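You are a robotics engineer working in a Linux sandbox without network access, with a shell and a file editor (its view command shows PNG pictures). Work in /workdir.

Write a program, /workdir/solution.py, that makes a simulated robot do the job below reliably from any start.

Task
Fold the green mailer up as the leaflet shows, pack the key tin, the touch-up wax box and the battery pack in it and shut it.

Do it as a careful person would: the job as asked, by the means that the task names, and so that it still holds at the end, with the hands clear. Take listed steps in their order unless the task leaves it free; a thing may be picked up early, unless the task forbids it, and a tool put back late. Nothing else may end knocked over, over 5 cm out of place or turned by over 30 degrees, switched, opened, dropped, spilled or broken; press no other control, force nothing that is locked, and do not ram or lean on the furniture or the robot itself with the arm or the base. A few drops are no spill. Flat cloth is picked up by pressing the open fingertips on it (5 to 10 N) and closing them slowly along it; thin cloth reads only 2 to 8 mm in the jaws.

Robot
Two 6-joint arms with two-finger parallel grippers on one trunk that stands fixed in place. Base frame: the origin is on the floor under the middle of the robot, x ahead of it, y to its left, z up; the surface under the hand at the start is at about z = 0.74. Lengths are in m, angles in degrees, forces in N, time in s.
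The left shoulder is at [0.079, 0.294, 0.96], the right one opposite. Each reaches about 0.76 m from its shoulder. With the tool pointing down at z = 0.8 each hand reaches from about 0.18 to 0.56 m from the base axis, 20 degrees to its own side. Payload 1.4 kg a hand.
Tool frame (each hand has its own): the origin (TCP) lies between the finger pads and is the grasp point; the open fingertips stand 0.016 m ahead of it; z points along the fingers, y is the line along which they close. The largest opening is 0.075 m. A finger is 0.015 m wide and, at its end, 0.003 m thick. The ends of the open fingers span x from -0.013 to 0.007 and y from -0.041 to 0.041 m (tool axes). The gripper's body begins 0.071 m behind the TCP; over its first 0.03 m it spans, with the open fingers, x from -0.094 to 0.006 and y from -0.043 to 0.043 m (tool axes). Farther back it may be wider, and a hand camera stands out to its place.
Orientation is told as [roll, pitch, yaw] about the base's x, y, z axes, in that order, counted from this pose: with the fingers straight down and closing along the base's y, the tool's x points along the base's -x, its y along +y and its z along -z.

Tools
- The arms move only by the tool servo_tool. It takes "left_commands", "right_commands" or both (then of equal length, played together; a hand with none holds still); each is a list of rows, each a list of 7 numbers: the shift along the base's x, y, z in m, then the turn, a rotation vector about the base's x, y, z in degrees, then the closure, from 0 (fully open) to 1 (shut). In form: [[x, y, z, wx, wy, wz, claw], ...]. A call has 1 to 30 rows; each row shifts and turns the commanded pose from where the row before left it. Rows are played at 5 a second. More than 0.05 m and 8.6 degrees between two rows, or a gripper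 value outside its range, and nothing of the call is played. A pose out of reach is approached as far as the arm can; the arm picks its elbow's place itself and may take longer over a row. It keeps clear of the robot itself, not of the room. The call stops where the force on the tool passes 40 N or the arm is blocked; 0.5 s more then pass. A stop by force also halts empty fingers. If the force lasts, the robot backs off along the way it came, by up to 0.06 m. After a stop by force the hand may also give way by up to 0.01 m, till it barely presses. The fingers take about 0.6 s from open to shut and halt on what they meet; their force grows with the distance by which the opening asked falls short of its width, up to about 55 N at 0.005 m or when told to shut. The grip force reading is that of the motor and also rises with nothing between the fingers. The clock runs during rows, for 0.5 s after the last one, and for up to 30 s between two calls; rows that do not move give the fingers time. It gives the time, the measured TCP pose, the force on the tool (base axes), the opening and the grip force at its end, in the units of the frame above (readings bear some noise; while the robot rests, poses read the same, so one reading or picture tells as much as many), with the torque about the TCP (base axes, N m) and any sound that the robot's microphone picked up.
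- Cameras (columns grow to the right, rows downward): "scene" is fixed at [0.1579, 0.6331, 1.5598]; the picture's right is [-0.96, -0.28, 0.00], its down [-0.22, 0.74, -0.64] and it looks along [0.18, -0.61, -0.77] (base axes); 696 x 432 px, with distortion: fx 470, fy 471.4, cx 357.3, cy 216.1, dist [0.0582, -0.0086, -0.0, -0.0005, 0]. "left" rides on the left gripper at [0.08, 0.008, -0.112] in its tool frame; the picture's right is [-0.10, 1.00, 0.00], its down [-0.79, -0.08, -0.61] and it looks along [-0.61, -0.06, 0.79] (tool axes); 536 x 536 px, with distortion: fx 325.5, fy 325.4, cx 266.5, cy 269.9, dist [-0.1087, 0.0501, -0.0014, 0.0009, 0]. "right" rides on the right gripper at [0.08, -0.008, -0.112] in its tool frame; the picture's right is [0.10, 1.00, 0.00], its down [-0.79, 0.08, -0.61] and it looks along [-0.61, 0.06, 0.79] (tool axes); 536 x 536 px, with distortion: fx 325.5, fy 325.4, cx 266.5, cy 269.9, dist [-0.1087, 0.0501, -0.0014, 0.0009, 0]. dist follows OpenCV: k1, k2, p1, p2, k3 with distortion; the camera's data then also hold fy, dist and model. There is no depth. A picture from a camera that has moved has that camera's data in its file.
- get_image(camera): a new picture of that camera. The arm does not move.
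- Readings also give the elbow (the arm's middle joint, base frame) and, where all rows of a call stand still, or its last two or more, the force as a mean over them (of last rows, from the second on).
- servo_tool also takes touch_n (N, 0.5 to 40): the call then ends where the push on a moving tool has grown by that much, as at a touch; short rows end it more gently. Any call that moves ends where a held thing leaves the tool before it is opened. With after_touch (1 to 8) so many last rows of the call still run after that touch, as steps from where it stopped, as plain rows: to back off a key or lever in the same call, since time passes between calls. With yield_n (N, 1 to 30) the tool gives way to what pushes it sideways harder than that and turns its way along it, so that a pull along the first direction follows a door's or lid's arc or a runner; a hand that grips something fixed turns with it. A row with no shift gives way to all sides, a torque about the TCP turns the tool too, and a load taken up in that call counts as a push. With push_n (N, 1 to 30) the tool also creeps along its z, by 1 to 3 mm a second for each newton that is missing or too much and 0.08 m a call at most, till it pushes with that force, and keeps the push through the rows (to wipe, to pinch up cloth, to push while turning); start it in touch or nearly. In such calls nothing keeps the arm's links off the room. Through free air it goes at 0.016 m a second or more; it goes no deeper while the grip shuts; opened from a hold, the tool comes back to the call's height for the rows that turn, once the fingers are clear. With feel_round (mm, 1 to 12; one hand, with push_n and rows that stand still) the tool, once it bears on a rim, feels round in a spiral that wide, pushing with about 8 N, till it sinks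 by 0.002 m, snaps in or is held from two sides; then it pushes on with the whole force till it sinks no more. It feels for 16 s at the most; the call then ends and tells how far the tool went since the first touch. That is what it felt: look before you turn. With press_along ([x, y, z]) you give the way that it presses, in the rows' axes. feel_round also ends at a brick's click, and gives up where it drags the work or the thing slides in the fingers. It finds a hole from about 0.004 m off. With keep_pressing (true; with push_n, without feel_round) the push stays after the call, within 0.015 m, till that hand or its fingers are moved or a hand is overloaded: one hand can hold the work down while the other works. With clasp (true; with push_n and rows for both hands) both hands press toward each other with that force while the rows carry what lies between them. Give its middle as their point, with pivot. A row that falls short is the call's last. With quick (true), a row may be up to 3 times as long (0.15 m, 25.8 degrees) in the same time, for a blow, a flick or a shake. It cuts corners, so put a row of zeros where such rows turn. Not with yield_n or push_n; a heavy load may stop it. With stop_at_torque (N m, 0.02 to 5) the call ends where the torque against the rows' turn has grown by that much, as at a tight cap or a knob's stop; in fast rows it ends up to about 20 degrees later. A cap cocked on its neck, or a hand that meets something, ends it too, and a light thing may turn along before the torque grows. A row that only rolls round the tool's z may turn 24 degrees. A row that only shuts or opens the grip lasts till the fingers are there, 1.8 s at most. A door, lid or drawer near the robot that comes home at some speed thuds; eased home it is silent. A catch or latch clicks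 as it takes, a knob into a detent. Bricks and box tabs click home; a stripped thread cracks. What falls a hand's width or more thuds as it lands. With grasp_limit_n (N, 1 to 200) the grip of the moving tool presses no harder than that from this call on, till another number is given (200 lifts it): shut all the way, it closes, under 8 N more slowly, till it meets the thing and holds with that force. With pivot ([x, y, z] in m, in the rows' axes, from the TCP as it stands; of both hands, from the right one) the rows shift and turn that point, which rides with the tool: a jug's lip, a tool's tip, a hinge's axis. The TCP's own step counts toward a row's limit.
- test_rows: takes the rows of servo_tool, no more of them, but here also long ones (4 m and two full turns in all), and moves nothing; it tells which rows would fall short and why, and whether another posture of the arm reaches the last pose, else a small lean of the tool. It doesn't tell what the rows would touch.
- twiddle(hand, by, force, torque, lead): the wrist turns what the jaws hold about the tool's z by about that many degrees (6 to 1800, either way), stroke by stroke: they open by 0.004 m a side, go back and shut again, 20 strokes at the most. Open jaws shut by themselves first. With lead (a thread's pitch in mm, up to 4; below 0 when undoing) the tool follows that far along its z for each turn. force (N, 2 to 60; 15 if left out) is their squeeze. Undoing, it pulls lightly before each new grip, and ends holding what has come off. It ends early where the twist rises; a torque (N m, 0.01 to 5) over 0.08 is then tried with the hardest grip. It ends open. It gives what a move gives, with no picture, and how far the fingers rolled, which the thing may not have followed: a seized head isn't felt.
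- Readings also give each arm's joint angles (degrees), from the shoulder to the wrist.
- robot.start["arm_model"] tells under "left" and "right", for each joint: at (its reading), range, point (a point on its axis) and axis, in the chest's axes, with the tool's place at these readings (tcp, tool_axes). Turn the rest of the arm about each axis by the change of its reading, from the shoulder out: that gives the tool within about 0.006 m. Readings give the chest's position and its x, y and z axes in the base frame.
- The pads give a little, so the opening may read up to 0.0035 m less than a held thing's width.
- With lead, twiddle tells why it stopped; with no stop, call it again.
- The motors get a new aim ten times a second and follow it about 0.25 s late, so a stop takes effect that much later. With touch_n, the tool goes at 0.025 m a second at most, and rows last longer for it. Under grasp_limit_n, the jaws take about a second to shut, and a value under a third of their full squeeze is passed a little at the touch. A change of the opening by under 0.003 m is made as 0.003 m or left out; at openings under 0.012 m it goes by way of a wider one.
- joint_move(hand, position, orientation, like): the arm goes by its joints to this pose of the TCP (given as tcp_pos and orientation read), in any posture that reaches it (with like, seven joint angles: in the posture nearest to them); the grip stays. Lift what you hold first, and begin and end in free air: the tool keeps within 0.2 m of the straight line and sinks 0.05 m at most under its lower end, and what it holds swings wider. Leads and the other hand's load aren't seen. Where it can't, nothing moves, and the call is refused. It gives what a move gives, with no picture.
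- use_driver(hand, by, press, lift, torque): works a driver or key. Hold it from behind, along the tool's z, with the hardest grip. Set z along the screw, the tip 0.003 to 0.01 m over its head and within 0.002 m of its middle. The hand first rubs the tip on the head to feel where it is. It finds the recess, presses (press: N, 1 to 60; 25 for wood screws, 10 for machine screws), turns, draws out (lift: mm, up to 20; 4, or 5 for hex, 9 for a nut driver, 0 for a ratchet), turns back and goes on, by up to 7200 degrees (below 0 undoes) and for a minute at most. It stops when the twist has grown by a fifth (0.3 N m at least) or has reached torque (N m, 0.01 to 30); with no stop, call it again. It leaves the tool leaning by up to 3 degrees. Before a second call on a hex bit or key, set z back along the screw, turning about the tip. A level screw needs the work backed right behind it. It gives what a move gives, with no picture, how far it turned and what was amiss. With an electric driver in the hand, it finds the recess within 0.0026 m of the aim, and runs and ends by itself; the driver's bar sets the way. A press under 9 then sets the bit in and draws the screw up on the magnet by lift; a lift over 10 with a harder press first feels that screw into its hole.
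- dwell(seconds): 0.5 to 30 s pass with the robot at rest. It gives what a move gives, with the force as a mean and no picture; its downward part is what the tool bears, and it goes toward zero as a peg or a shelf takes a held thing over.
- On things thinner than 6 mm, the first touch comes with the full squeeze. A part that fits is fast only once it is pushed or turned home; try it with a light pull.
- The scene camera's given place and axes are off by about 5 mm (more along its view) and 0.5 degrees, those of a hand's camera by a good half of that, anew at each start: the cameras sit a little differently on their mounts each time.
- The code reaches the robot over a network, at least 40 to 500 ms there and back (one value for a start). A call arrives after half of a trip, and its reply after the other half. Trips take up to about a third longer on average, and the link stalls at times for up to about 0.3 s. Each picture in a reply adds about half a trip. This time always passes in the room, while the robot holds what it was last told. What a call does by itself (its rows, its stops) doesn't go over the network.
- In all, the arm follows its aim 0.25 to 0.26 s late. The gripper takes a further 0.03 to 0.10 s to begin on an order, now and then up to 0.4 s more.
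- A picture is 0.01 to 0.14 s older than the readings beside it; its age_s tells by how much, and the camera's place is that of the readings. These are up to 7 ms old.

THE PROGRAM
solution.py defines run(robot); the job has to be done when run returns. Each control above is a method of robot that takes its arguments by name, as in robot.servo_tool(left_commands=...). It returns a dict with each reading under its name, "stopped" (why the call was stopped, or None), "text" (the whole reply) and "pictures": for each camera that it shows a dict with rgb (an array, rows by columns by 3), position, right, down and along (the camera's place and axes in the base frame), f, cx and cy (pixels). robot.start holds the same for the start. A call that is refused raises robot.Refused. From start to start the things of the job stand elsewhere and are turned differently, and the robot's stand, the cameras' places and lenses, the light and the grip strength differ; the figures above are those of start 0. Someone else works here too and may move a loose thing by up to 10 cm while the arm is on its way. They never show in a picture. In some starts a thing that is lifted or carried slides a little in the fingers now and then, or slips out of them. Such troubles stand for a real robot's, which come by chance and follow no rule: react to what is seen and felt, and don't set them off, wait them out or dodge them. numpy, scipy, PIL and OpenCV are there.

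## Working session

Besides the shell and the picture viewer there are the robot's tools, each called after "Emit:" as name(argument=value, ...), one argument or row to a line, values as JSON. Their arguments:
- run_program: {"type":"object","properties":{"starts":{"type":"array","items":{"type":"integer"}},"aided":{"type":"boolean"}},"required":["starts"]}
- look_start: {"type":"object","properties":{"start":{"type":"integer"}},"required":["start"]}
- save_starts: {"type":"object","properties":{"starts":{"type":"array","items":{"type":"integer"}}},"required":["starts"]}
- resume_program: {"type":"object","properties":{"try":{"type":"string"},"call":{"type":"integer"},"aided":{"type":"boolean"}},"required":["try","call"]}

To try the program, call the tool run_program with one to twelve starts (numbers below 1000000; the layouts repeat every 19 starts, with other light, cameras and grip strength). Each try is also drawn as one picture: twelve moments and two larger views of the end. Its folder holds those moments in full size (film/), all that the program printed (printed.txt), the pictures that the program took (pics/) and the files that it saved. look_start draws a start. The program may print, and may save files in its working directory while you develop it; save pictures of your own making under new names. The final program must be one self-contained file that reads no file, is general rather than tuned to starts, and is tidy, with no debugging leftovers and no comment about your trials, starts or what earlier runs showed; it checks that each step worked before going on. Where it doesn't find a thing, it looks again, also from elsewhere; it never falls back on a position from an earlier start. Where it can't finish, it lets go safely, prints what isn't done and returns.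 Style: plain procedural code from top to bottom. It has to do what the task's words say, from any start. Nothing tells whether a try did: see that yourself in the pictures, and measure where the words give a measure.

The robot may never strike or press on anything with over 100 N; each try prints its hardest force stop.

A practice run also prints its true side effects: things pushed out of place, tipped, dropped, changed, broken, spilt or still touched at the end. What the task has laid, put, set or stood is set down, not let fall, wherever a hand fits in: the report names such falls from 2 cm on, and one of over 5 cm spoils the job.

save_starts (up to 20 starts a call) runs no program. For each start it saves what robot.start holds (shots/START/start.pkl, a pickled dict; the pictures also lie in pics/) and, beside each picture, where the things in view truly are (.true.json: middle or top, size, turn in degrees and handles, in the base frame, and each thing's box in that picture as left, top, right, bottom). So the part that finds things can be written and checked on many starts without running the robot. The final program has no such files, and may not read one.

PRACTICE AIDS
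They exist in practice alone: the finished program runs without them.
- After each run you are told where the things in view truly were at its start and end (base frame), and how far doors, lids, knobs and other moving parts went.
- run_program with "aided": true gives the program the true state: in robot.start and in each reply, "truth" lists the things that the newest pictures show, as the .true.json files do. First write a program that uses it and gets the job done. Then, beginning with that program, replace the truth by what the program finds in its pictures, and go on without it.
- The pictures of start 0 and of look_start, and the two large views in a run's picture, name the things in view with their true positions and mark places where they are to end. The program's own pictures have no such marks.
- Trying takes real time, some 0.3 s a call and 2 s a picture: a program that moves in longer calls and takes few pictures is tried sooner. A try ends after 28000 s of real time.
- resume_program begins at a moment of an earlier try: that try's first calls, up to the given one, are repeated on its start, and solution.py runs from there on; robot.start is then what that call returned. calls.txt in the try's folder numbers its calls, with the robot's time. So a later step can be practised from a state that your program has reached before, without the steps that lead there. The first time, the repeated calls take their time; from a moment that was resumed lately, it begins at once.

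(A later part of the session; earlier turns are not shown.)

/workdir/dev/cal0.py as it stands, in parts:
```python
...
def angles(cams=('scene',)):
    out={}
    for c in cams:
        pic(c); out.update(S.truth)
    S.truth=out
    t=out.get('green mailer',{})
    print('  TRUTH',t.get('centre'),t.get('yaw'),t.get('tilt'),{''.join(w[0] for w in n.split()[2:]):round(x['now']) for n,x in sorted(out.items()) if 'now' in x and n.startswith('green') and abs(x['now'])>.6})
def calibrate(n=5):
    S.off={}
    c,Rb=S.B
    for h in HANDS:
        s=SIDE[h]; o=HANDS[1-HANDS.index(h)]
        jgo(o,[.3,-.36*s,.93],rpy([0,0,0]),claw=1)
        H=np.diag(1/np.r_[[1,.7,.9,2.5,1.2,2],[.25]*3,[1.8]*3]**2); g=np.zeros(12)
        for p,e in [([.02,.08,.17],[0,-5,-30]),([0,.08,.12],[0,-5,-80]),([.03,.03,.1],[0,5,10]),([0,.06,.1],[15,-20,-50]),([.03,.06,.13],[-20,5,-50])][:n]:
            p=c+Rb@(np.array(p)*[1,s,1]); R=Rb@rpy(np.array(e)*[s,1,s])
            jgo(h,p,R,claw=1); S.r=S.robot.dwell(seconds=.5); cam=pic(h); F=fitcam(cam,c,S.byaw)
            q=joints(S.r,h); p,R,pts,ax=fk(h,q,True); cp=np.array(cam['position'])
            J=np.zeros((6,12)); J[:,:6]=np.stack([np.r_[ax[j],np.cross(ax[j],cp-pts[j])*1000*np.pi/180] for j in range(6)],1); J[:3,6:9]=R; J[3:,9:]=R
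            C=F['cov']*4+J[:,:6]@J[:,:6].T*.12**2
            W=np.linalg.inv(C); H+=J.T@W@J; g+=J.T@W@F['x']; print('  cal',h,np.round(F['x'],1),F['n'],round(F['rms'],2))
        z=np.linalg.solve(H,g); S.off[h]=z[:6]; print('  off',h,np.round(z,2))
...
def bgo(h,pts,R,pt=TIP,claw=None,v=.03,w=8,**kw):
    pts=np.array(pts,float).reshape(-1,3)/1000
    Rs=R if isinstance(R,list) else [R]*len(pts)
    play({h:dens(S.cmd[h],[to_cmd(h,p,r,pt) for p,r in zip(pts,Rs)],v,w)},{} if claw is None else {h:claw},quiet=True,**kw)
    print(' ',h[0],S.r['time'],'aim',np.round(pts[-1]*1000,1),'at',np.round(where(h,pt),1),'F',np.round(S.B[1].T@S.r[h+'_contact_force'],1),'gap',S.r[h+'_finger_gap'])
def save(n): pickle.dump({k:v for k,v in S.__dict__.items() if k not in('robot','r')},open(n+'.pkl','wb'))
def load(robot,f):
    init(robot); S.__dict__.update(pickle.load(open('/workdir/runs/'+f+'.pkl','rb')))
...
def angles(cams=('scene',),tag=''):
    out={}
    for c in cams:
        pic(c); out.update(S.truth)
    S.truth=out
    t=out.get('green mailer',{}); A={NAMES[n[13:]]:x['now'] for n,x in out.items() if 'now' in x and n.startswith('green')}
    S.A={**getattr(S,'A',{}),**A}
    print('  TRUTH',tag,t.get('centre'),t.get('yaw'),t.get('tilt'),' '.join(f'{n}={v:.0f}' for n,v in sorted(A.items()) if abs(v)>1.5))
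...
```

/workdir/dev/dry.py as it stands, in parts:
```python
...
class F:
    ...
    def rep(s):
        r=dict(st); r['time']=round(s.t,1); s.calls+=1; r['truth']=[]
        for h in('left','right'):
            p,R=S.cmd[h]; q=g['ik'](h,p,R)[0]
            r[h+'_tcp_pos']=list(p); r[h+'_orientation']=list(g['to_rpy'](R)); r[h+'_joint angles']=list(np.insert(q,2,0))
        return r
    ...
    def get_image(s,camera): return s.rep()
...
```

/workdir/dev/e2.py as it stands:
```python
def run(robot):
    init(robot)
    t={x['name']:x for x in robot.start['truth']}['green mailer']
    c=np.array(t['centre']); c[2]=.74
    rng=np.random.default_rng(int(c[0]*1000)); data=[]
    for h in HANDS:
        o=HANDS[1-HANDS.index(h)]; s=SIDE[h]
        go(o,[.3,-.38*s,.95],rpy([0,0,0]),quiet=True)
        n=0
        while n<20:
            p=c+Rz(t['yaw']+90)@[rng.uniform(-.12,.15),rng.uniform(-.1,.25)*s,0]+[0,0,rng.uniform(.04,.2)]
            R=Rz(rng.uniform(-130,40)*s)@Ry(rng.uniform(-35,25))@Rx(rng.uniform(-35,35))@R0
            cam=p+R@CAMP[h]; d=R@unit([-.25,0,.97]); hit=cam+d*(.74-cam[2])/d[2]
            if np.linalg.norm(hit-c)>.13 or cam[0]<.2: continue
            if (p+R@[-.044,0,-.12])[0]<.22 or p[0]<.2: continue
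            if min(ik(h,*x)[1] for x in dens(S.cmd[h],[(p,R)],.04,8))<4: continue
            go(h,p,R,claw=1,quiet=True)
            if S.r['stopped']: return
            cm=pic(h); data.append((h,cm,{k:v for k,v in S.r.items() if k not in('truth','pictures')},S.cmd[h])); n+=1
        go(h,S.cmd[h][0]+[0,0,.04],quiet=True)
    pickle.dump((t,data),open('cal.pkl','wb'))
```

```bash
cd /workdir; ls runs/017_start3/pics | head -50 | tr '\n' ' '; cat runs/017_start3/pics/037_left.json 2>/dev/null | head -30; python3 - <<'E'
import glob,cv2,numpy as np,pickle
fs=sorted(glob.glob('runs/017_start3/pics/*left.png'))
ims=[]
for f in (fs[-23],fs[-20],fs[-17]):
    im=cv2.imread(f)[::-1,::-1]; im=im[170:330,140:400]; ims.append(cv2.resize((255*(im/255)**.7).astype(np.uint8),None,fx=3,fy=3,interpolation=cv2.INTER_CUBIC))
cv2.imwrite('v/a.png',np.hstack(ims[:2]))
d=pickle.load(open('runs/004_start8/cal.pkl','rb')); print(type(d),len(d),type(d[0]), [type(x) for x in d[0]] if not isinstance(d[0],dict) else d[0].keys())
E
```

```text
045_left.json 045_left.png 050_left.json 050_left.png 052_left.json 052_left.png 056_left.json 056_left.png 061_left.json 061_left.png 063_left.json 063_left.png 066_left.json 066_left.png 071_left.json 071_left.png 074_left.json 074_left.png 077_left.json 077_left.png 082_left.json 082_left.png 084_left.json 084_left.png 088_left.json 088_left.png 093_left.json 093_left.png 095_left.json 095_left.png 099_left.json 099_left.png 103_left.json 103_left.png 106_left.json 106_left.png 109_left.json 109_left.png 114_left.json 114_left.png 116_left.json 116_left.png 119_left.json 119_left.png 124_left.json 124_left.png 126_left.json 126_left.png <class 'tuple'> 2 <class 'dict'> dict_keys(['name', 'centre', 'size', 'yaw', 'tilt', 'foot_top_z'])
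```

View /workdir/v/a.png

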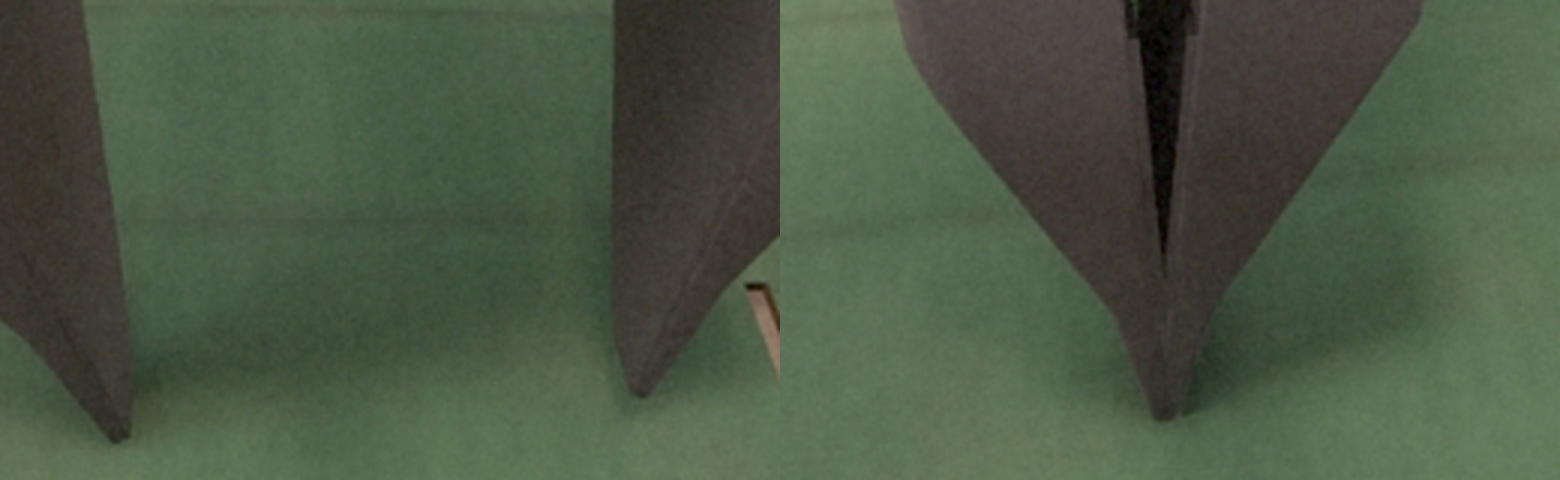

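```bash
mkdir -p /workdir/src; cd /workdir/src; cat > a_kin.py <<'E'
"""Folds the green mailer, packs the three things in it and shuts it.

Lengths are in mm and angles in degrees; metres appear only in the robot's calls.
The mailer's frame has its origin under the middle of its base, x toward the lid, y to the left.
"""
from types import SimpleNamespace

import cv2
import numpy as np
from scipy import ndimage
from scipy.spatial.transform import Rotation

S = SimpleNamespace()

HANDS = ("left", "right")
SIDE = {"left": 1, "right": -1}
OTHER = {"left": "right", "right": "left"}
TABLE = 740.0
DOWN = np.diag([-1.0, 1.0, -1.0])
TIP = np.array([0.0, 0.0, 16.0])
OPENING = 75.0
RAD = np.pi / 180


class Trouble(Exception):
    pass


# ---------------------------------------------------------------- rotations and arms

def vec(*v):
    return np.array(v, float)


def unit(v):
    return np.asarray(v, float) / np.linalg.norm(v)


def turn(w):
    """Matrix of the rotation vector w."""
    return cv2.Rodrigues(np.asarray(w, float) * RAD)[0]


def turn_of(R):
    return Rotation.from_matrix(R).as_rotvec(degrees=True)


def rx(a):
    return turn([a, 0, 0])


def ry(a):
    return turn([0, a, 0])


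def rz(a):
    return turn([0, 0, a])


JOINT_RANGE = np.array([[-148, 173], [-88, 118], [2, 175], [-88, 88], [2, 178], [-118, 118]], float)


def arm_chain(h, q):
    """TCP, tool axes, and a point and the direction of each joint's axis at the angles q."""
    s = SIDE[h]
    points = np.array([[60, 300, 919.1], [80, 300, 960], [80, 300, 1224], [20, 300, 1469],
                       [-19.5, 300, 1543], [20, 264.7, 1543]]) * [1, s, 1]
    axes = np.array([[0, 0, -s], [0, 1, 0], [0, 1, 0], [0, 1, 0], [-s, 0, 0], [0, 1, 0]], float)
    R, t = np.eye(3), np.zeros(3)
    for j in range(6):
        points[j], axes[j] = t + R @ points[j], R @ axes[j]
        step = turn(axes[j] * q[j])
        R, t = step @ R, points[j] + step @ (t - points[j])
    return t + R @ [64, 133.7 * s, 1543], R @ [[1, 0, 0], [0, 0, -s], [0, s, 0]], points, axes


def arm_pose(h, q):
    return arm_chain(h, q)[:2]


def arm_angles(h, p, R):
    """Joint angles for a tool pose, and how far they are inside the arm's range."""
    mirror = np.diag([1.0, SIDE[h], 1.0])
    R = mirror @ R @ mirror
    wrist = mirror @ p - R @ [44, 0, 166.3] - [60, 300, 960]
    q1 = -np.arctan2(wrist[1], wrist[0]) / RAD
    R = rz(q1) @ R
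    q5 = np.arccos(np.clip(-R[1, 2], -1, 1)) / RAD
    pitch = np.arctan2(R[0, 2], R[2, 2]) / RAD % 360
    roll = (ry(pitch) @ rx(-q5)).T @ R @ rx(-90)
    x = np.hypot(*wrist[:2]) - 20 - 74 * np.sin(pitch * RAD)
    z = wrist[2] - 74 * np.cos(pitch * RAD)
    upper, fore = 264.0, np.hypot(60, 245)
    bend = np.arccos(np.clip((x * x + z * z - upper ** 2 - fore ** 2) / (2 * upper * fore), -1, 1))
    q2 = (np.arctan2(x, z) - np.arctan2(fore * np.sin(bend), upper + fore * np.cos(bend))) / RAD
    q3 = (bend + np.arctan2(60, 245)) / RAD
    q = vec(q1, q2, q3, pitch - q2 - q3, q5, np.arctan2(roll[0, 2], roll[0, 0]) / RAD)
    spare = min((q - JOINT_RANGE[:, 0]).min(), (JOINT_RANGE[:, 1] - q).min(), upper + fore - np.hypot(x, z) - 4)
    return q, spare


def block(x, y, z):
    return np.array([[a, b, c] for a in x for b in y for c in z], float)


def tube(a, b, radius):
    along = unit(b - a)
    u = unit(np.cross(along, [0.3, 0.5, 0.8]))
    ring = [np.cos(t) * u + np.sin(t) * np.cross(along, u) for t in np.arange(10) * np.pi / 5]
    return np.vstack([a + (b - a) * k + radius * np.array(ring) for k in np.linspace(0, 1, 6)])


def arm_parts(h, q, gap):
    """Convex point sets that cover the fingers, the gripper and the arm."""
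    p, R, points, axes = arm_chain(h, q)
    parts = [np.vstack([block((back, 6), (s * gap / 2, s * (gap / 2 + thick)), (z,))
                        for z, back, thick in ((16, -6, 2), (-40, -50, 21), (-66, -94, 28))]) for s in (1, -1)]
    parts += [block((-94, 6), (-45, 45), (-101, -66)), tube(vec(-44, 0, -100), vec(-44, 0, -200), 33),
              block((-14, 40, 102), (-20, 20), (-136, -108))]
    wrist = p - R @ [44, 0, 166.3]
    return [part @ R.T + p for part in parts] + [
        tube(wrist - 35 * axes[4], wrist + 90 * axes[4], 34), tube(wrist, points[3], 42),
        tube(points[3], points[2], 50), tube(points[2], points[1], 50)]
E
cat > b_model.py <<'E'


# ---------------------------------------------------------------- the mailer

HALF_CARD = 1.4


def cut_out():
    """Each panel as its parent, a point and the direction of its hinge, and its outline in the flat blank."""
    def mirrored(points):
        return [(x, -y) for x, y in points[::-1]]

    def whole(points):
        return points + mirrored(points)

    panels = {
        "base": (None, None, None, whole([(-59, 98.3), (59, 98.3)])),
        "front": ("base", (-59, 0), (0, 1), whole([(-121.8, 10), (-121.8, 95.1), (-59, 95.1)])),
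        "back": ("base", (59, 0), (0, -1), whole([(59, 95.1), (119.5, 95.1), (122.1, 88)])),
        "lid": ("back", (122.1, 0), (0, -1), whole([(122.1, 87.2), (236.3, 87.2)])),
        "flap": ("lid", (236.3, 0), (0, -1),
                 whole([(236.3, 82.5), (273, 82.5), (283, 79.5), (290.2, 71.7), (293, 62)]))}
    ear = [(63, 95.1), (63, 147), (66, 150), (104, 150), (117.7, 124), (119.7, 95.1)]
    wing = [(123.5, 87.2), (129, 105), (141, 120), (157, 132.3), (173, 141.1), (210, 141.1), (228.6, 87.2)]
    for h, s in SIDE.items():
        for name, parent, outline in (
                ("front ear", "front", [(-x, y) for x, y in ear[::-1]]),
                ("back ear", "back", ear),
                ("outer", "base", [(-59.5, 98.3), (-59.5, 161.4), (59.5, 161.4), (59.5, 98.3)]),
                ("top", h + " outer", [(-56, 161.4), (-55.6, 168.2), (55.6, 168.2), (56, 161.4)]),
                ("inner", h + " top", [(-55.6, 168.2), (-52.5, 229.6), (52.5, 229.6), (55.6, 168.2)]),
                ("wing", "lid", wing)):
            panels[h + " " + name] = (parent, (0, s * outline[0][1]), (s, 0), outline if s > 0 else mirrored(outline))
    return panels


PANELS = cut_out()
NAMES = list(PANELS)
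OUTLINES = [np.array(PANELS[name][3], float) for name in NAMES]


def lineage(name):
    return [] if name is None else [name] + lineage(PANELS[name][0])


CARRIES = np.array([[a in lineage(b) for b in NAMES] for a in NAMES])


def inside(points, outline, margin=0.0):
    """Which points lie within a convex outline, by at least the margin."""
    sides = np.roll(outline, -1, 0) - outline
    sides = sides / np.linalg.norm(sides, axis=1)[:, None]
    d = points[..., None, :] - outline
    return (d[..., 0] * sides[:, 1] - d[..., 1] * sides[:, 0] >= margin).all(-1)


def outline_marks():
    """Points along all outlines: place, outward direction, panel, and the hinge they lie on (0 on a cut edge)."""
    marks = []
    for i, outline in enumerate(OUTLINES):
        for a, b in zip(outline, np.roll(outline, -1, 0)):
            length = np.linalg.norm(b - a)
            count = int((length - 3) / 4)
            for k in range(count):
                t = (b - a) / length
                p, out = a + t * (1.5 + (length - 3) * (k + 0.5) / count), vec(-t[1], t[0])
                beyond = [j for j, other in enumerate(OUTLINES) if j != i and inside(p + out, other)]
                notch = p[0] < -120 and abs(p[1]) < 10
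                tab = abs(p[1]) > 229 and 18 < abs(p[0]) < 42
                if not (notch or tab):
                    marks.append((*p, *out, i, max(i, beyond[0]) if beyond else 0))
    marks = np.array(marks)
    return marks[:, :2], marks[:, 2:4], marks[:, 4].astype(int), marks[:, 5].astype(int)


MARK_AT, MARK_OUT, MARK_PANEL, MARK_HINGE = outline_marks()

# The estimate holds the mailer's place, its hinge angles and the errors of the arms and the cameras.
PLACE = np.arange(3)
ANGLE = {name: 2 + i for i, name in enumerate(NAMES) if i}
OFFSET = {"left": 19 + np.arange(6), "right": 25 + np.arange(6)}
SAG = {"left": 31 + np.arange(6), "right": 37 + np.arange(6)}
MOUNT = {"left": 43 + np.arange(6), "right": 49 + np.arange(6), "scene": 55 + np.arange(6)}
SAG_SPREAD = vec(0.25, 0.3, 0.35, 0.5, 0.4, 0.5)


def begin_estimate():
    spread = np.full(61, 0.15)
    spread[PLACE] = 20, 20, 5
    for h in HANDS:
        spread[OFFSET[h]] = 1, 0.8, 1, 2.5, 1.4, 2
        spread[SAG[h]] = SAG_SPREAD
        spread[MOUNT[h]] = 0.25, 0.25, 0.25, 2, 2, 2
    spread[MOUNT["scene"]] = 0.4, 0.4, 0.4, 4, 4, 6
    S.x, S.cov = np.zeros(61), np.diag(spread ** 2)
    S.seen_at = {h: np.zeros(6) for h in HANDS}


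def angle(name):
    return S.x[ANGLE[name]]


def expect(name, value, spread):
    i = ANGLE[name]
    S.x[i] = value
    S.cov[i, :] = S.cov[:, i] = 0
    S.cov[i, i] = spread ** 2


def may_have_moved(shift, yaw):
    S.cov[PLACE, PLACE] += vec(shift, shift, yaw) ** 2


def mailer_frame(x=None):
    x = S.x if x is None else x
    return vec(x[0], x[1], TABLE), rz(x[2])


def panel_frames(x):
    """Origin and axes of each panel's mid-plane in the base frame, for points given as in the flat blank."""
    origin, R = mailer_frame(x)
    frames = {"base": (origin + [0, 0, HALF_CARD], R)}
    for name in NAMES[1:]:
        parent, point, axis, _ = PANELS[name]
        t, R = frames[parent]
        fold, point = turn(vec(*axis, 0) * x[ANGLE[name]]), vec(*point, 0)
        frames[name] = t + R @ (point - fold @ point), R @ fold
    return frames


def on_panel(name, point, angles=None):
    """Where a point of a panel is in the mailer's frame, with some of the hinges set to other angles."""
    x = S.x.copy()
    x[PLACE] = 0
    for hinge, value in (angles or {}).items():
        x[ANGLE[hinge]] = value
    t, R = panel_frames(x)[name]
    return t + R @ np.asarray(point, float) - [0, 0, TABLE]
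E
cat > c_vision.py <<'E'


# ---------------------------------------------------------------- seeing the mailer

def read_pose(reply, h):
    R = Rotation.from_euler("xyz", reply[h + "_orientation"], degrees=True).as_matrix() @ DOWN
    return np.array(reply[h + "_tcp_pos"]) * 1000, R


def make_shot(reply, name):
    """A picture with its camera's data, its green parts and the arms' readings."""
    data = reply["pictures"][name]
    rgb = cv2.GaussianBlur(data["rgb"].astype(np.float32), (0, 0), 0.8)
    excess = rgb[..., 1] - rgb[..., 0]
    green = np.clip((excess / (rgb[..., 1] + rgb[..., 0] + 8) - 0.02) / 0.09, 0, 1) * (rgb[..., 1] > 0.97 * rgb[..., 2])
    shot = SimpleNamespace(
        name=name, rgb=rgb, excess=excess, green=green.astype(np.float32), lens=data,
        place=np.array(data["position"]) * 1000, axes=np.array([data["right"], data["down"], data["along"]]).T,
        q={h: arm_angles(h, *read_pose(reply, h))[0] for h in HANDS},
        gap={h: reply[h + "_finger_gap"] * 1000 for h in HANDS})
    if name in HANDS:
        keep = sag_kept(name, shot.q[name])
        i = SAG[name]
        S.x[i] *= keep
        S.cov[i, :] *= keep
        S.cov[:, i] *= keep
        S.cov[i, i] += (1 - keep ** 2) * SAG_SPREAD ** 2 + 0.08 ** 2
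        S.seen_at[name] = shot.q[name]
    return shot


def take(name):
    return make_shot(S.robot.get_image(camera=name), name)


def sag_kept(h, q):
    return np.exp(-np.linalg.norm((q - S.seen_at[h]) * [1, 1, 1, 1, 1, 0.5]) / 70)


def joint_error(h, q, x=None):
    x = S.x if x is None else x
    return x[OFFSET[h]] + x[SAG[h]] * sag_kept(h, q)


def twists(points, axes):
    return np.hstack([np.cross(points, axes), axes]) * RAD


def camera_of(shot, x):
    """The camera's true place and axes, and how each unknown moves it (as a twist)."""
    place, axes, moves = shot.place, shot.axes, np.zeros((len(x), 6))
    if shot.name in HANDS:
        h, q = shot.name, shot.q[shot.name]
        p0, R0 = arm_pose(h, q)
        p1, R1, points, joint_axes = arm_chain(h, q + joint_error(h, q, x))
        place, axes = p1 + R1 @ R0.T @ (place - p0), R1 @ R0.T @ axes
        moves[OFFSET[h]] = twists(points, joint_axes)
        moves[SAG[h]] = moves[OFFSET[h]] * sag_kept(h, q)
    i = MOUNT[shot.name]
    place = place + axes @ x[i[3:]]
    moves[i[:3]], moves[i[3:], :3] = twists(place, axes.T), axes.T
    return place, axes @ turn(x[i[:3]]), moves


def project(shot, camera, points):
    local = (points - camera[0]) @ camera[1]
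    u, v = (local[..., k] / np.maximum(local[..., 2], 1) for k in (0, 1))
    k1, k2, p1, p2, k3 = shot.lens["dist"]
    r2 = np.minimum(u * u + v * v, 2.0)
    scale = 1 + r2 * (k1 + r2 * (k2 + r2 * k3))
    return np.stack([shot.lens["f"] * (u * scale + 2 * p1 * u * v + p2 * (r2 + 2 * u * u)) + shot.lens["cx"],
                     shot.lens["fy"] * (v * scale + 2 * p2 * u * v + p1 * (r2 + 2 * v * v)) + shot.lens["cy"]], -1)


def sample(image, pixels):
    pixels = np.clip(pixels, -9, 9999).astype(np.float32)
    flat = pixels.reshape(len(pixels), -1, 2)
    return cv2.remap(image, flat[..., 0], flat[..., 1], cv2.INTER_LINEAR).reshape(pixels.shape[:-1] + image.shape[2:])


def clear_view(shot):
    """1 where neither arm covers the picture."""
    camera = camera_of(shot, S.x)
    mask = np.ones(shot.green.shape, np.uint8)
    for h in HANDS:
        parts = arm_parts(h, shot.q[h] + joint_error(h, shot.q[h]), shot.gap[h])
        for part in parts[:4] if h == shot.name else parts:
            part = part[(part - camera[0]) @ camera[1][:, 2] > 25]
            if len(part) > 2:
                cv2.fillConvexPoly(mask, cv2.convexHull(np.clip(project(shot, camera, part), -3e3, 3e3).astype(np.int32)), 0)
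    return cv2.erode(mask, np.ones((11, 11), np.uint8), borderValue=0).astype(np.float32)


def visible_edges(shot, x, panels):
    """The outline marks of these panels that the camera should see: pixel, outward direction, panel, and how
    each unknown shifts them along that direction."""
    camera = camera_of(shot, x)
    frames = list(panel_frames(x).values())
    origins, axes = np.array([f[0] for f in frames]), np.array([f[1] for f in frames])
    folded = np.r_[True, x[3:19] > 40]
    use = np.flatnonzero(panels[MARK_PANEL] & folded[MARK_HINGE])
    panel, R = MARK_PANEL[use], axes[MARK_PANEL[use]]
    points = origins[panel] + np.einsum("nij,nj->ni", R[:, :, :2], MARK_AT[use])
    out = np.einsum("nij,nj->ni", R[:, :, :2], MARK_OUT[use])
    rays = camera[0] - points
    facing = (rays * R[:, :, 2]).sum(1) / np.linalg.norm(rays, axis=1)
    points = points + HALF_CARD * np.sign(facing)[:, None] * R[:, :, 2]
    pixels = project(shot, camera, points)
    good = (np.abs(facing) > 0.2) & (-rays @ camera[1][:, 2] > 40) & ((MARK_HINGE[use] == 0) | (facing < 0))
    if good.any():
        good &= sample(shot.clear, pixels) > 0.9
    for i, outline in enumerate(OUTLINES):
        a, b = (points - origins[i]) @ axes[i], (camera[0] - origins[i]) @ axes[i]
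        share = a[:, 2] / (a[:, 2] - b[2] + 1e-9)
        hit = (a + (b - a) * share[:, None])[:, :2]
        good &= ~((share > 0) & (share < 1) & (panel != i) & inside(hit, outline, -1.5))
    points, pixels, out, panel, normal = points[good], pixels[good], out[good], panel[good], R[good, :, 2]
    slopes = np.stack([project(shot, camera, points + 0.1 * e) - pixels for e in np.eye(3)], -1) * 10
    across = np.einsum("nij,nj->ni", slopes, np.cross(normal, out))[:, ::-1] * [1, -1]
    across *= (np.sign(np.einsum("ni,nij,nj->n", across, slopes, out)) / (np.linalg.norm(across, axis=1) + 1e-9))[:, None]
    g = np.einsum("ni,nij->nj", across, slopes)
    lines = np.hstack([g, np.cross(points, g)])
    J = -lines @ camera[2].T
    J[:, :2] = g[:, :2]
    J[:, 2] = lines @ twists(origins[:1], axes[:1, :, 2])[0]
    for i, name in enumerate(NAMES[1:], 1):
        _, point, axis, _ = PANELS[name]
        hinge = twists(origins[i] + axes[i] @ vec(*point, 0), axes[i] @ vec(*axis, 0))
        J[:, ANGLE[name]] = lines @ hinge * CARRIES[i, panel]
    return pixels, across, panel, J


def edge_profile(shot, pixels, across, reach):
    """How much the picture looks like green ending, at each whole pixel from -reach to reach across the edges."""
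    path = pixels[:, None] + across[:, None] * np.arange(-reach - 3, reach + 4)[:, None]
    green, excess, clear = sample(shot.green, path), sample(shot.excess, path), sample(shot.clear, path)
    drop = np.minimum(green[:, :-6], green[:, 1:-5]) - np.minimum(green[:, 4:-2], green[:, 5:-1])
    return np.maximum(drop, 0) * clear[:, 3:-3], excess[:, 2:-4] - excess[:, 4:-2]


def search_edges(shot, panels):
    """The best start for a fit among all estimates that the present uncertainty allows."""
    pixels, across, _, J = visible_edges(shot, S.x, panels)
    if len(J) < 8:
        return S.x
    values, vectors = np.linalg.eigh(S.cov)
    root = vectors * np.sqrt(np.maximum(values, 0))
    _, sizes, ways = np.linalg.svd(J @ root, full_matrices=False)
    root = root @ ways[:max(1, (sizes > 0.15 * np.sqrt(len(J))).sum())].T
    shifts = J @ root
    width = np.median(np.linalg.norm(shifts, axis=1))
    reach = int(np.clip(3 * np.linalg.norm(shifts, axis=1).max(), 6, 90))
    profile = edge_profile(shot, pixels, across, reach)[0]
    tries, rng = np.zeros((1, root.shape[1])), np.random.default_rng(0)
    for spread in (1.2, 0.6, 0.35, 0.2, 0.12, 0.07, 0.04):
        blur = max(1.0, 0.35 * spread * width)
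        score = np.minimum(ndimage.gaussian_filter1d(profile, blur, axis=1) * max(1, 0.6 * blur), 1)
        score[:, [0, -1]] = 0
        tries = np.vstack([tries, tries[rng.integers(len(tries), size=1500)] + rng.normal(0, spread, (1500, root.shape[1]))])
        at = np.clip(np.rint(tries @ shifts.T).astype(int) + reach, 0, 2 * reach)
        total = score[np.arange(len(J)), at].sum(1) - 0.8 * (tries ** 2).sum(1)
        tries = tries[np.argsort(-total)[:25]]
    return S.x + root @ tries[0]


def fit_edges(shot, panels):
    """Fits the estimate to the edges of these panels. Gives it with its covariance, and how many marks of each
    panel were found and were to be seen."""
    x, prior = search_edges(shot, panels), np.linalg.inv(S.cov + 1e-9 * np.eye(len(S.x)))
    for reach in (9, 6, 4, 3):
        pixels, across, panel, J = visible_edges(shot, x, panels)
        if len(J) < 8:
            return S.x, S.cov, np.zeros(len(NAMES)), np.zeros(len(NAMES))
        profile, slope = edge_profile(shot, pixels, across, reach)
        rows, steps = np.arange(len(J)), np.arange(-reach, reach + 1)
        k = np.clip((slope * (profile > 0.45) * np.exp(-0.7 * (steps / reach) ** 2)).argmax(1), 1, 2 * reach - 1)
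        before, peak, after = slope[rows, k - 1], slope[rows, k], slope[rows, k + 1]
        found = (profile[rows, k] > 0.45) & (peak >= np.maximum(before, after)) & (peak > 2)
        miss = steps[k] + (after - before) / (2 * np.maximum(2 * peak - before - after, 1e-3)) * found
        step = np.zeros(len(x))
        for _ in range(4):
            weight = found / (1 + ((miss - J @ step) / (0.35 * reach)) ** 2) / 1.6 ** 2
            information = prior + J.T @ (J * weight[:, None])
            step = np.linalg.solve(information, J.T @ (weight * miss) - prior @ (x - S.x))
        x = x + step
    found &= np.abs(miss - J @ step) < 1.8
    return x, np.linalg.inv(information), np.bincount(panel, found, len(NAMES)), np.bincount(panel, None, len(NAMES))


def scan_hinge(shot, name, low, high, panels):
    """The angle of a hinge at which the picture shows most of the edges that it carries."""
    x, scores = S.x.copy(), []
    values = np.arange(low, high + 0.1, 1.5)
    for x[ANGLE[name]] in values:
        pixels, across, _, _ = visible_edges(shot, x, panels & CARRIES[NAMES.index(name)])
        scores.append((edge_profile(shot, pixels, across, 2)[0].max(1) - 0.15).sum() if len(pixels) else 0)
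    return values[np.argmax(scores)], max(scores)


def track(shot, unsure=None):
    """Brings the estimate up to date with a picture. unsure gives hinges with the ranges to search them in."""
    shot.clear = clear_view(shot)
    unsure = unsure or {}
    sure = ~CARRIES[[NAMES.index(name) for name in unsure]].any(0)
    if unsure:
        before = S.x
        S.x = fit_edges(shot, sure)[0]
        for k, (name, (low, high)) in enumerate(unsure.items()):
            later = CARRIES[[NAMES.index(n) for n in list(unsure)[k + 1:]]].any(0)
            value, score = scan_hinge(shot, name, low, high, ~later)
            if score > 4:
                before[ANGLE[name]] = value
            expect(name, before[ANGLE[name]], 3 if score > 4 else (high - low) / 4)
        S.x = before
    S.x, S.cov, found, shown = fit_edges(shot, np.ones(len(NAMES), bool))
    return dict(zip(NAMES, found)), dict(zip(NAMES, shown))


def look(name, unsure=None):
    return track(take(name), unsure)


def correct(J, miss, spread):
    gain = S.cov @ J.T @ np.linalg.inv(J @ S.cov @ J.T + np.eye(len(miss)) * spread ** 2)
    S.x, S.cov = S.x + gain @ miss, S.cov - gain @ J @ S.cov
E
cat > x_dev.py <<'E'


# ---------------------------------------------------------------- development only
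import pickle, os
np.set_printoptions(precision=2,suppress=True,linewidth=190)
TN={'front wall':'front','back wall':'back','lid':'lid','tuck flap':'flap'}
for a in HANDS:
    for k,v in {'front ear':'front ear','back ear':'back ear','outer wall':'outer','wall top':'top','inner wall':'inner','lid wing':'wing'}.items(): TN[a+' '+k]=a+' '+v
def short(n): return n if ' ' not in n else n[0].upper()+''.join(w[0] for w in n.split()[1:]) if 'ear' in n else n[0].upper()+n.split()[1][:3]
def overlay(shot,scale=1):
    im=(255*(np.clip(shot.rgb,0,255)/255)**.75*(.6+.4*shot.clear[...,None])).astype(np.uint8)
    im=cv2.resize(im,None,fx=scale,fy=scale)
    px,ac,pan,J=visible_edges(shot,S.x,np.ones(len(NAMES),bool))
    if len(px):
        ok=edge_profile(shot,px,ac,1)[0].max(1)>.45
        for p,o in zip(px,ok): cv2.circle(im,tuple(np.rint((p+.5)*scale-.5).astype(int)),1,(255,255,0) if o else (255,0,0),-1)
    return im if shot.name=='scene' else im[::-1,::-1][int(100*scale):]
def save(n): pickle.dump({k:v for k,v in S.__dict__.items() if k not in('robot',)},open(n+'.pkl','wb'))
def load(robot,f):
    S.__dict__.update(pickle.load(open('/workdir/runs/'+f+'.pkl','rb'))); S.robot=robot; S.reply=robot.start
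E
cat > /workdir/src/t1.py <<'E'
import sys,time
for f in ('a_kin','b_model','c_vision','x_dev'): exec(open(f+'.py').read())
print(len(MARK_AT),(MARK_HINGE==0).sum())
for st in (3,8,14):
    t,D=pickle.load(open(f'/workdir/runs/004_start{st}/cal.pkl','rb'))
    if st==3: print(type(D[0]),[type(x) for x in D[0]] if not isinstance(D[0],dict) else D[0].keys())
E
python3 t1.py; cat /workdir/runs/017_start3/pics/045_left.json | tr -d ' \n'; cat ../dev/e2.py
```

```text
1335 448
<class 'tuple'> [<class 'str'>, <class 'dict'>, <class 'dict'>, <class 'tuple'>]
{"position":[0.2786,-0.0334,0.9185],"right":[-0.0925,0.9954,0.0255],"down":[0.8079,0.0601,0.5863],"along":[0.5821,0.0747,-0.8097],"f":325.5,"cx":266.5,"cy":269.9,"fy":325.4,"dist":[-0.1087,0.0501,-0.0014,0.0009,0],"model":"radial","age_s":0.115}def run(robot):
    init(robot)
    t={x['name']:x for x in robot.start['truth']}['green mailer']
    c=np.array(t['centre']); c[2]=.74
    rng=np.random.default_rng(int(c[0]*1000)); data=[]
    for h in HANDS:
        o=HANDS[1-HANDS.index(h)]; s=SIDE[h]
        go(o,[.3,-.38*s,.95],rpy([0,0,0]),quiet=True)
        n=0
        while n<20:
            p=c+Rz(t['yaw']+90)@[rng.uniform(-.12,.15),rng.uniform(-.1,.25)*s,0]+[0,0,rng.uniform(.04,.2)]
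            R=Rz(rng.uniform(-130,40)*s)@Ry(rng.uniform(-35,25))@Rx(rng.uniform(-35,35))@R0
            cam=p+R@CAMP[h]; d=R@unit([-.25,0,.97]); hit=cam+d*(.74-cam[2])/d[2]
            if np.linalg.norm(hit-c)>.13 or cam[0]<.2: continue
            if (p+R@[-.044,0,-.12])[0]<.22 or p[0]<.2: continue
            if min(ik(h,*x)[1] for x in dens(S.cmd[h],[(p,R)],.04,8))<4: continue
            go(h,p,R,claw=1,quiet=True)
            if S.r['stopped']: return
            cm=pic(h); data.append((h,cm,{k:v for k,v in S.r.items() if k not in('truth','pictures')},S.cmd[h])); n+=1
        go(h,S.cmd[h][0]+[0,0,.04],quiet=True)
    pickle.dump((t,data),open('cal.pkl','wb'))
```

```bash
cd /workdir/src; cat > t1.py <<'E'
import sys,time
for f in ('a_kin','b_model','c_vision','x_dev'): exec(open(f+'.py').read())
ims=[]
for st in (3,8,14):
    t,D=pickle.load(open(f'/workdir/runs/004_start{st}/cal.pkl','rb'))
    begin_estimate(); S.x[:3]=t['centre'][0]*1000+5,t['centre'][1]*1000-5,t['yaw']+91.5; S.cov[PLACE,PLACE]=6**2,6**2,2**2
    out=[];t0=time.time()
    for k,(h,cm,r,cmd) in enumerate(D):
        r=dict(r,pictures={h:cm}); sh=make_shot(r,h); q=sh.q[h]
        tip=lambda: (lambda p,R,o,Rb:Rb.T@(p+R@TIP-o))(*arm_pose(h,q+joint_error(h,q)),*mailer_frame())
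        a=tip(); f,s=track(sh); out.append((np.linalg.norm(tip()-a),sum(f.values())/max(1,sum(s.values())),sum(s.values())))
        if st==8 and k%7==0: ims.append(overlay(sh))
    out=np.array(out); print(st,t['centre'],t['yaw']+90,S.x[:3],(time.time()-t0)/40); print(out.T[:2].round(1))
    for h in HANDS: print(S.x[OFFSET[h]],S.x[MOUNT[h]])
cv2.imwrite('/workdir/v/a.png',np.vstack([np.hstack(ims[:3]),np.hstack(ims[3:6])])[...,::-1])
E
python3 t1.py
```

```text
3 [0.325, -0.006, 0.741] 11.0 [327.74 -14.61   9.05] 0.03848826289176941
[[13.   3.1  5.   1.8  2.8  1.3  2.   2.2  1.2  1.   2.6  1.6  1.5  1.3  1.2  1.9  1.3  2.1  2.   3.8 13.5  2.3  2.9  1.8  2.1  2.3  0.9  1.7  0.7  1.2  3.2  2.8  1.1  1.3  1.4  0.6  1.7
   1.5  0.7  1.6]
 [ 0.8  0.9  0.7  0.8  0.9  0.9  0.9  0.5  0.8  0.7  0.8  0.8  0.7  0.8  0.6  0.9  0.6  0.7  0.8  0.8  0.8  0.7  0.8  0.7  0.8  0.9  0.8  0.8  0.8  0.8  0.9  0.7  0.7  0.8  0.7  0.8  0.8
   0.8  0.7  0.8]]
[ 1.59 -0.09  0.15 -2.74 -0.01 -0.7 ] [-0.09  0.17  0.18 -0.7   1.12  2.22]
[-1.54  0.44 -0.35  1.73  0.81 -0.59] [-0.06  0.02  0.04 -0.9   1.3  -0.67]
8 [0.35, 0.072, 0.741] 11.0 [338.91  71.58  11.07] 0.04073028564453125
[[7.8 2.2 4.2 3.  2.7 2.6 1.4 1.7 2.1 2.  0.6 1.5 1.2 3.  2.6 2.3 2.4 1.7 1.2 2.2 8.1 2.5 3.5 2.4 3.7 1.3 1.2 2.3 3.9 0.9 0.7 3.4 3.3 2.4 3.4 2.6 1.6 2.8 1.  1.7]
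 [0.8 0.8 0.8 0.7 0.6 0.8 0.8 0.8 0.8 0.7 0.7 0.7 0.6 0.8 0.8 0.8 0.8 0.7 0.7 0.8 0.8 0.7 0.7 0.7 0.9 0.8 0.7 0.8 0.7 0.7 0.7 0.8 0.6 0.6 0.7 0.8 0.6 0.8 0.7 0.7]]
[ 0.64  0.3   0.13  2.12  1.44 -0.1 ] [ 0.15  0.11  0.17 -1.86 -0.63  1.31]
[-0.73  0.67 -0.13  2.99 -0.43 -1.76] [ 0.    0.   -0.05  0.45 -0.85 -0.78]
14 [0.418, 0.091, 0.741] 4.0 [417.85  80.49   2.77] 0.03933814764022827
[[ 8.5  3.7  3.8  0.9  2.1  0.6  0.6  1.8  2.5  2.9  2.4  0.8  0.2  2.5  0.6  1.8  0.6  1.9  1.4  1.7 16.   3.   2.2  2.   1.3  0.5  1.5  0.7  2.   2.4  2.3  3.   1.5  2.   1.1  2.3  2.3
   1.9  1.5  1.6]
 [ 0.8  0.6  0.6  0.8  0.6  0.7  0.8  0.7  0.7  0.9  0.7  0.7  0.7  0.6  0.7  0.6  0.6  0.8  0.7  0.6  0.7  0.7  0.7  0.7  0.7  0.6  0.6  0.7  0.7  0.7  0.7  0.8  0.8  0.5  0.5  0.9  0.7
   0.6  0.7  0.8]]
[ 1.04 -0.42  0.74 -1.28 -0.42  2.32] [-0.05  0.17  0.09  0.03 -0.45 -2.15]
[-1.33  0.25  0.21  2.41  1.15 -2.14] [-0.3  -0.05 -0.   -1.83 -0.02 -1.08]
```

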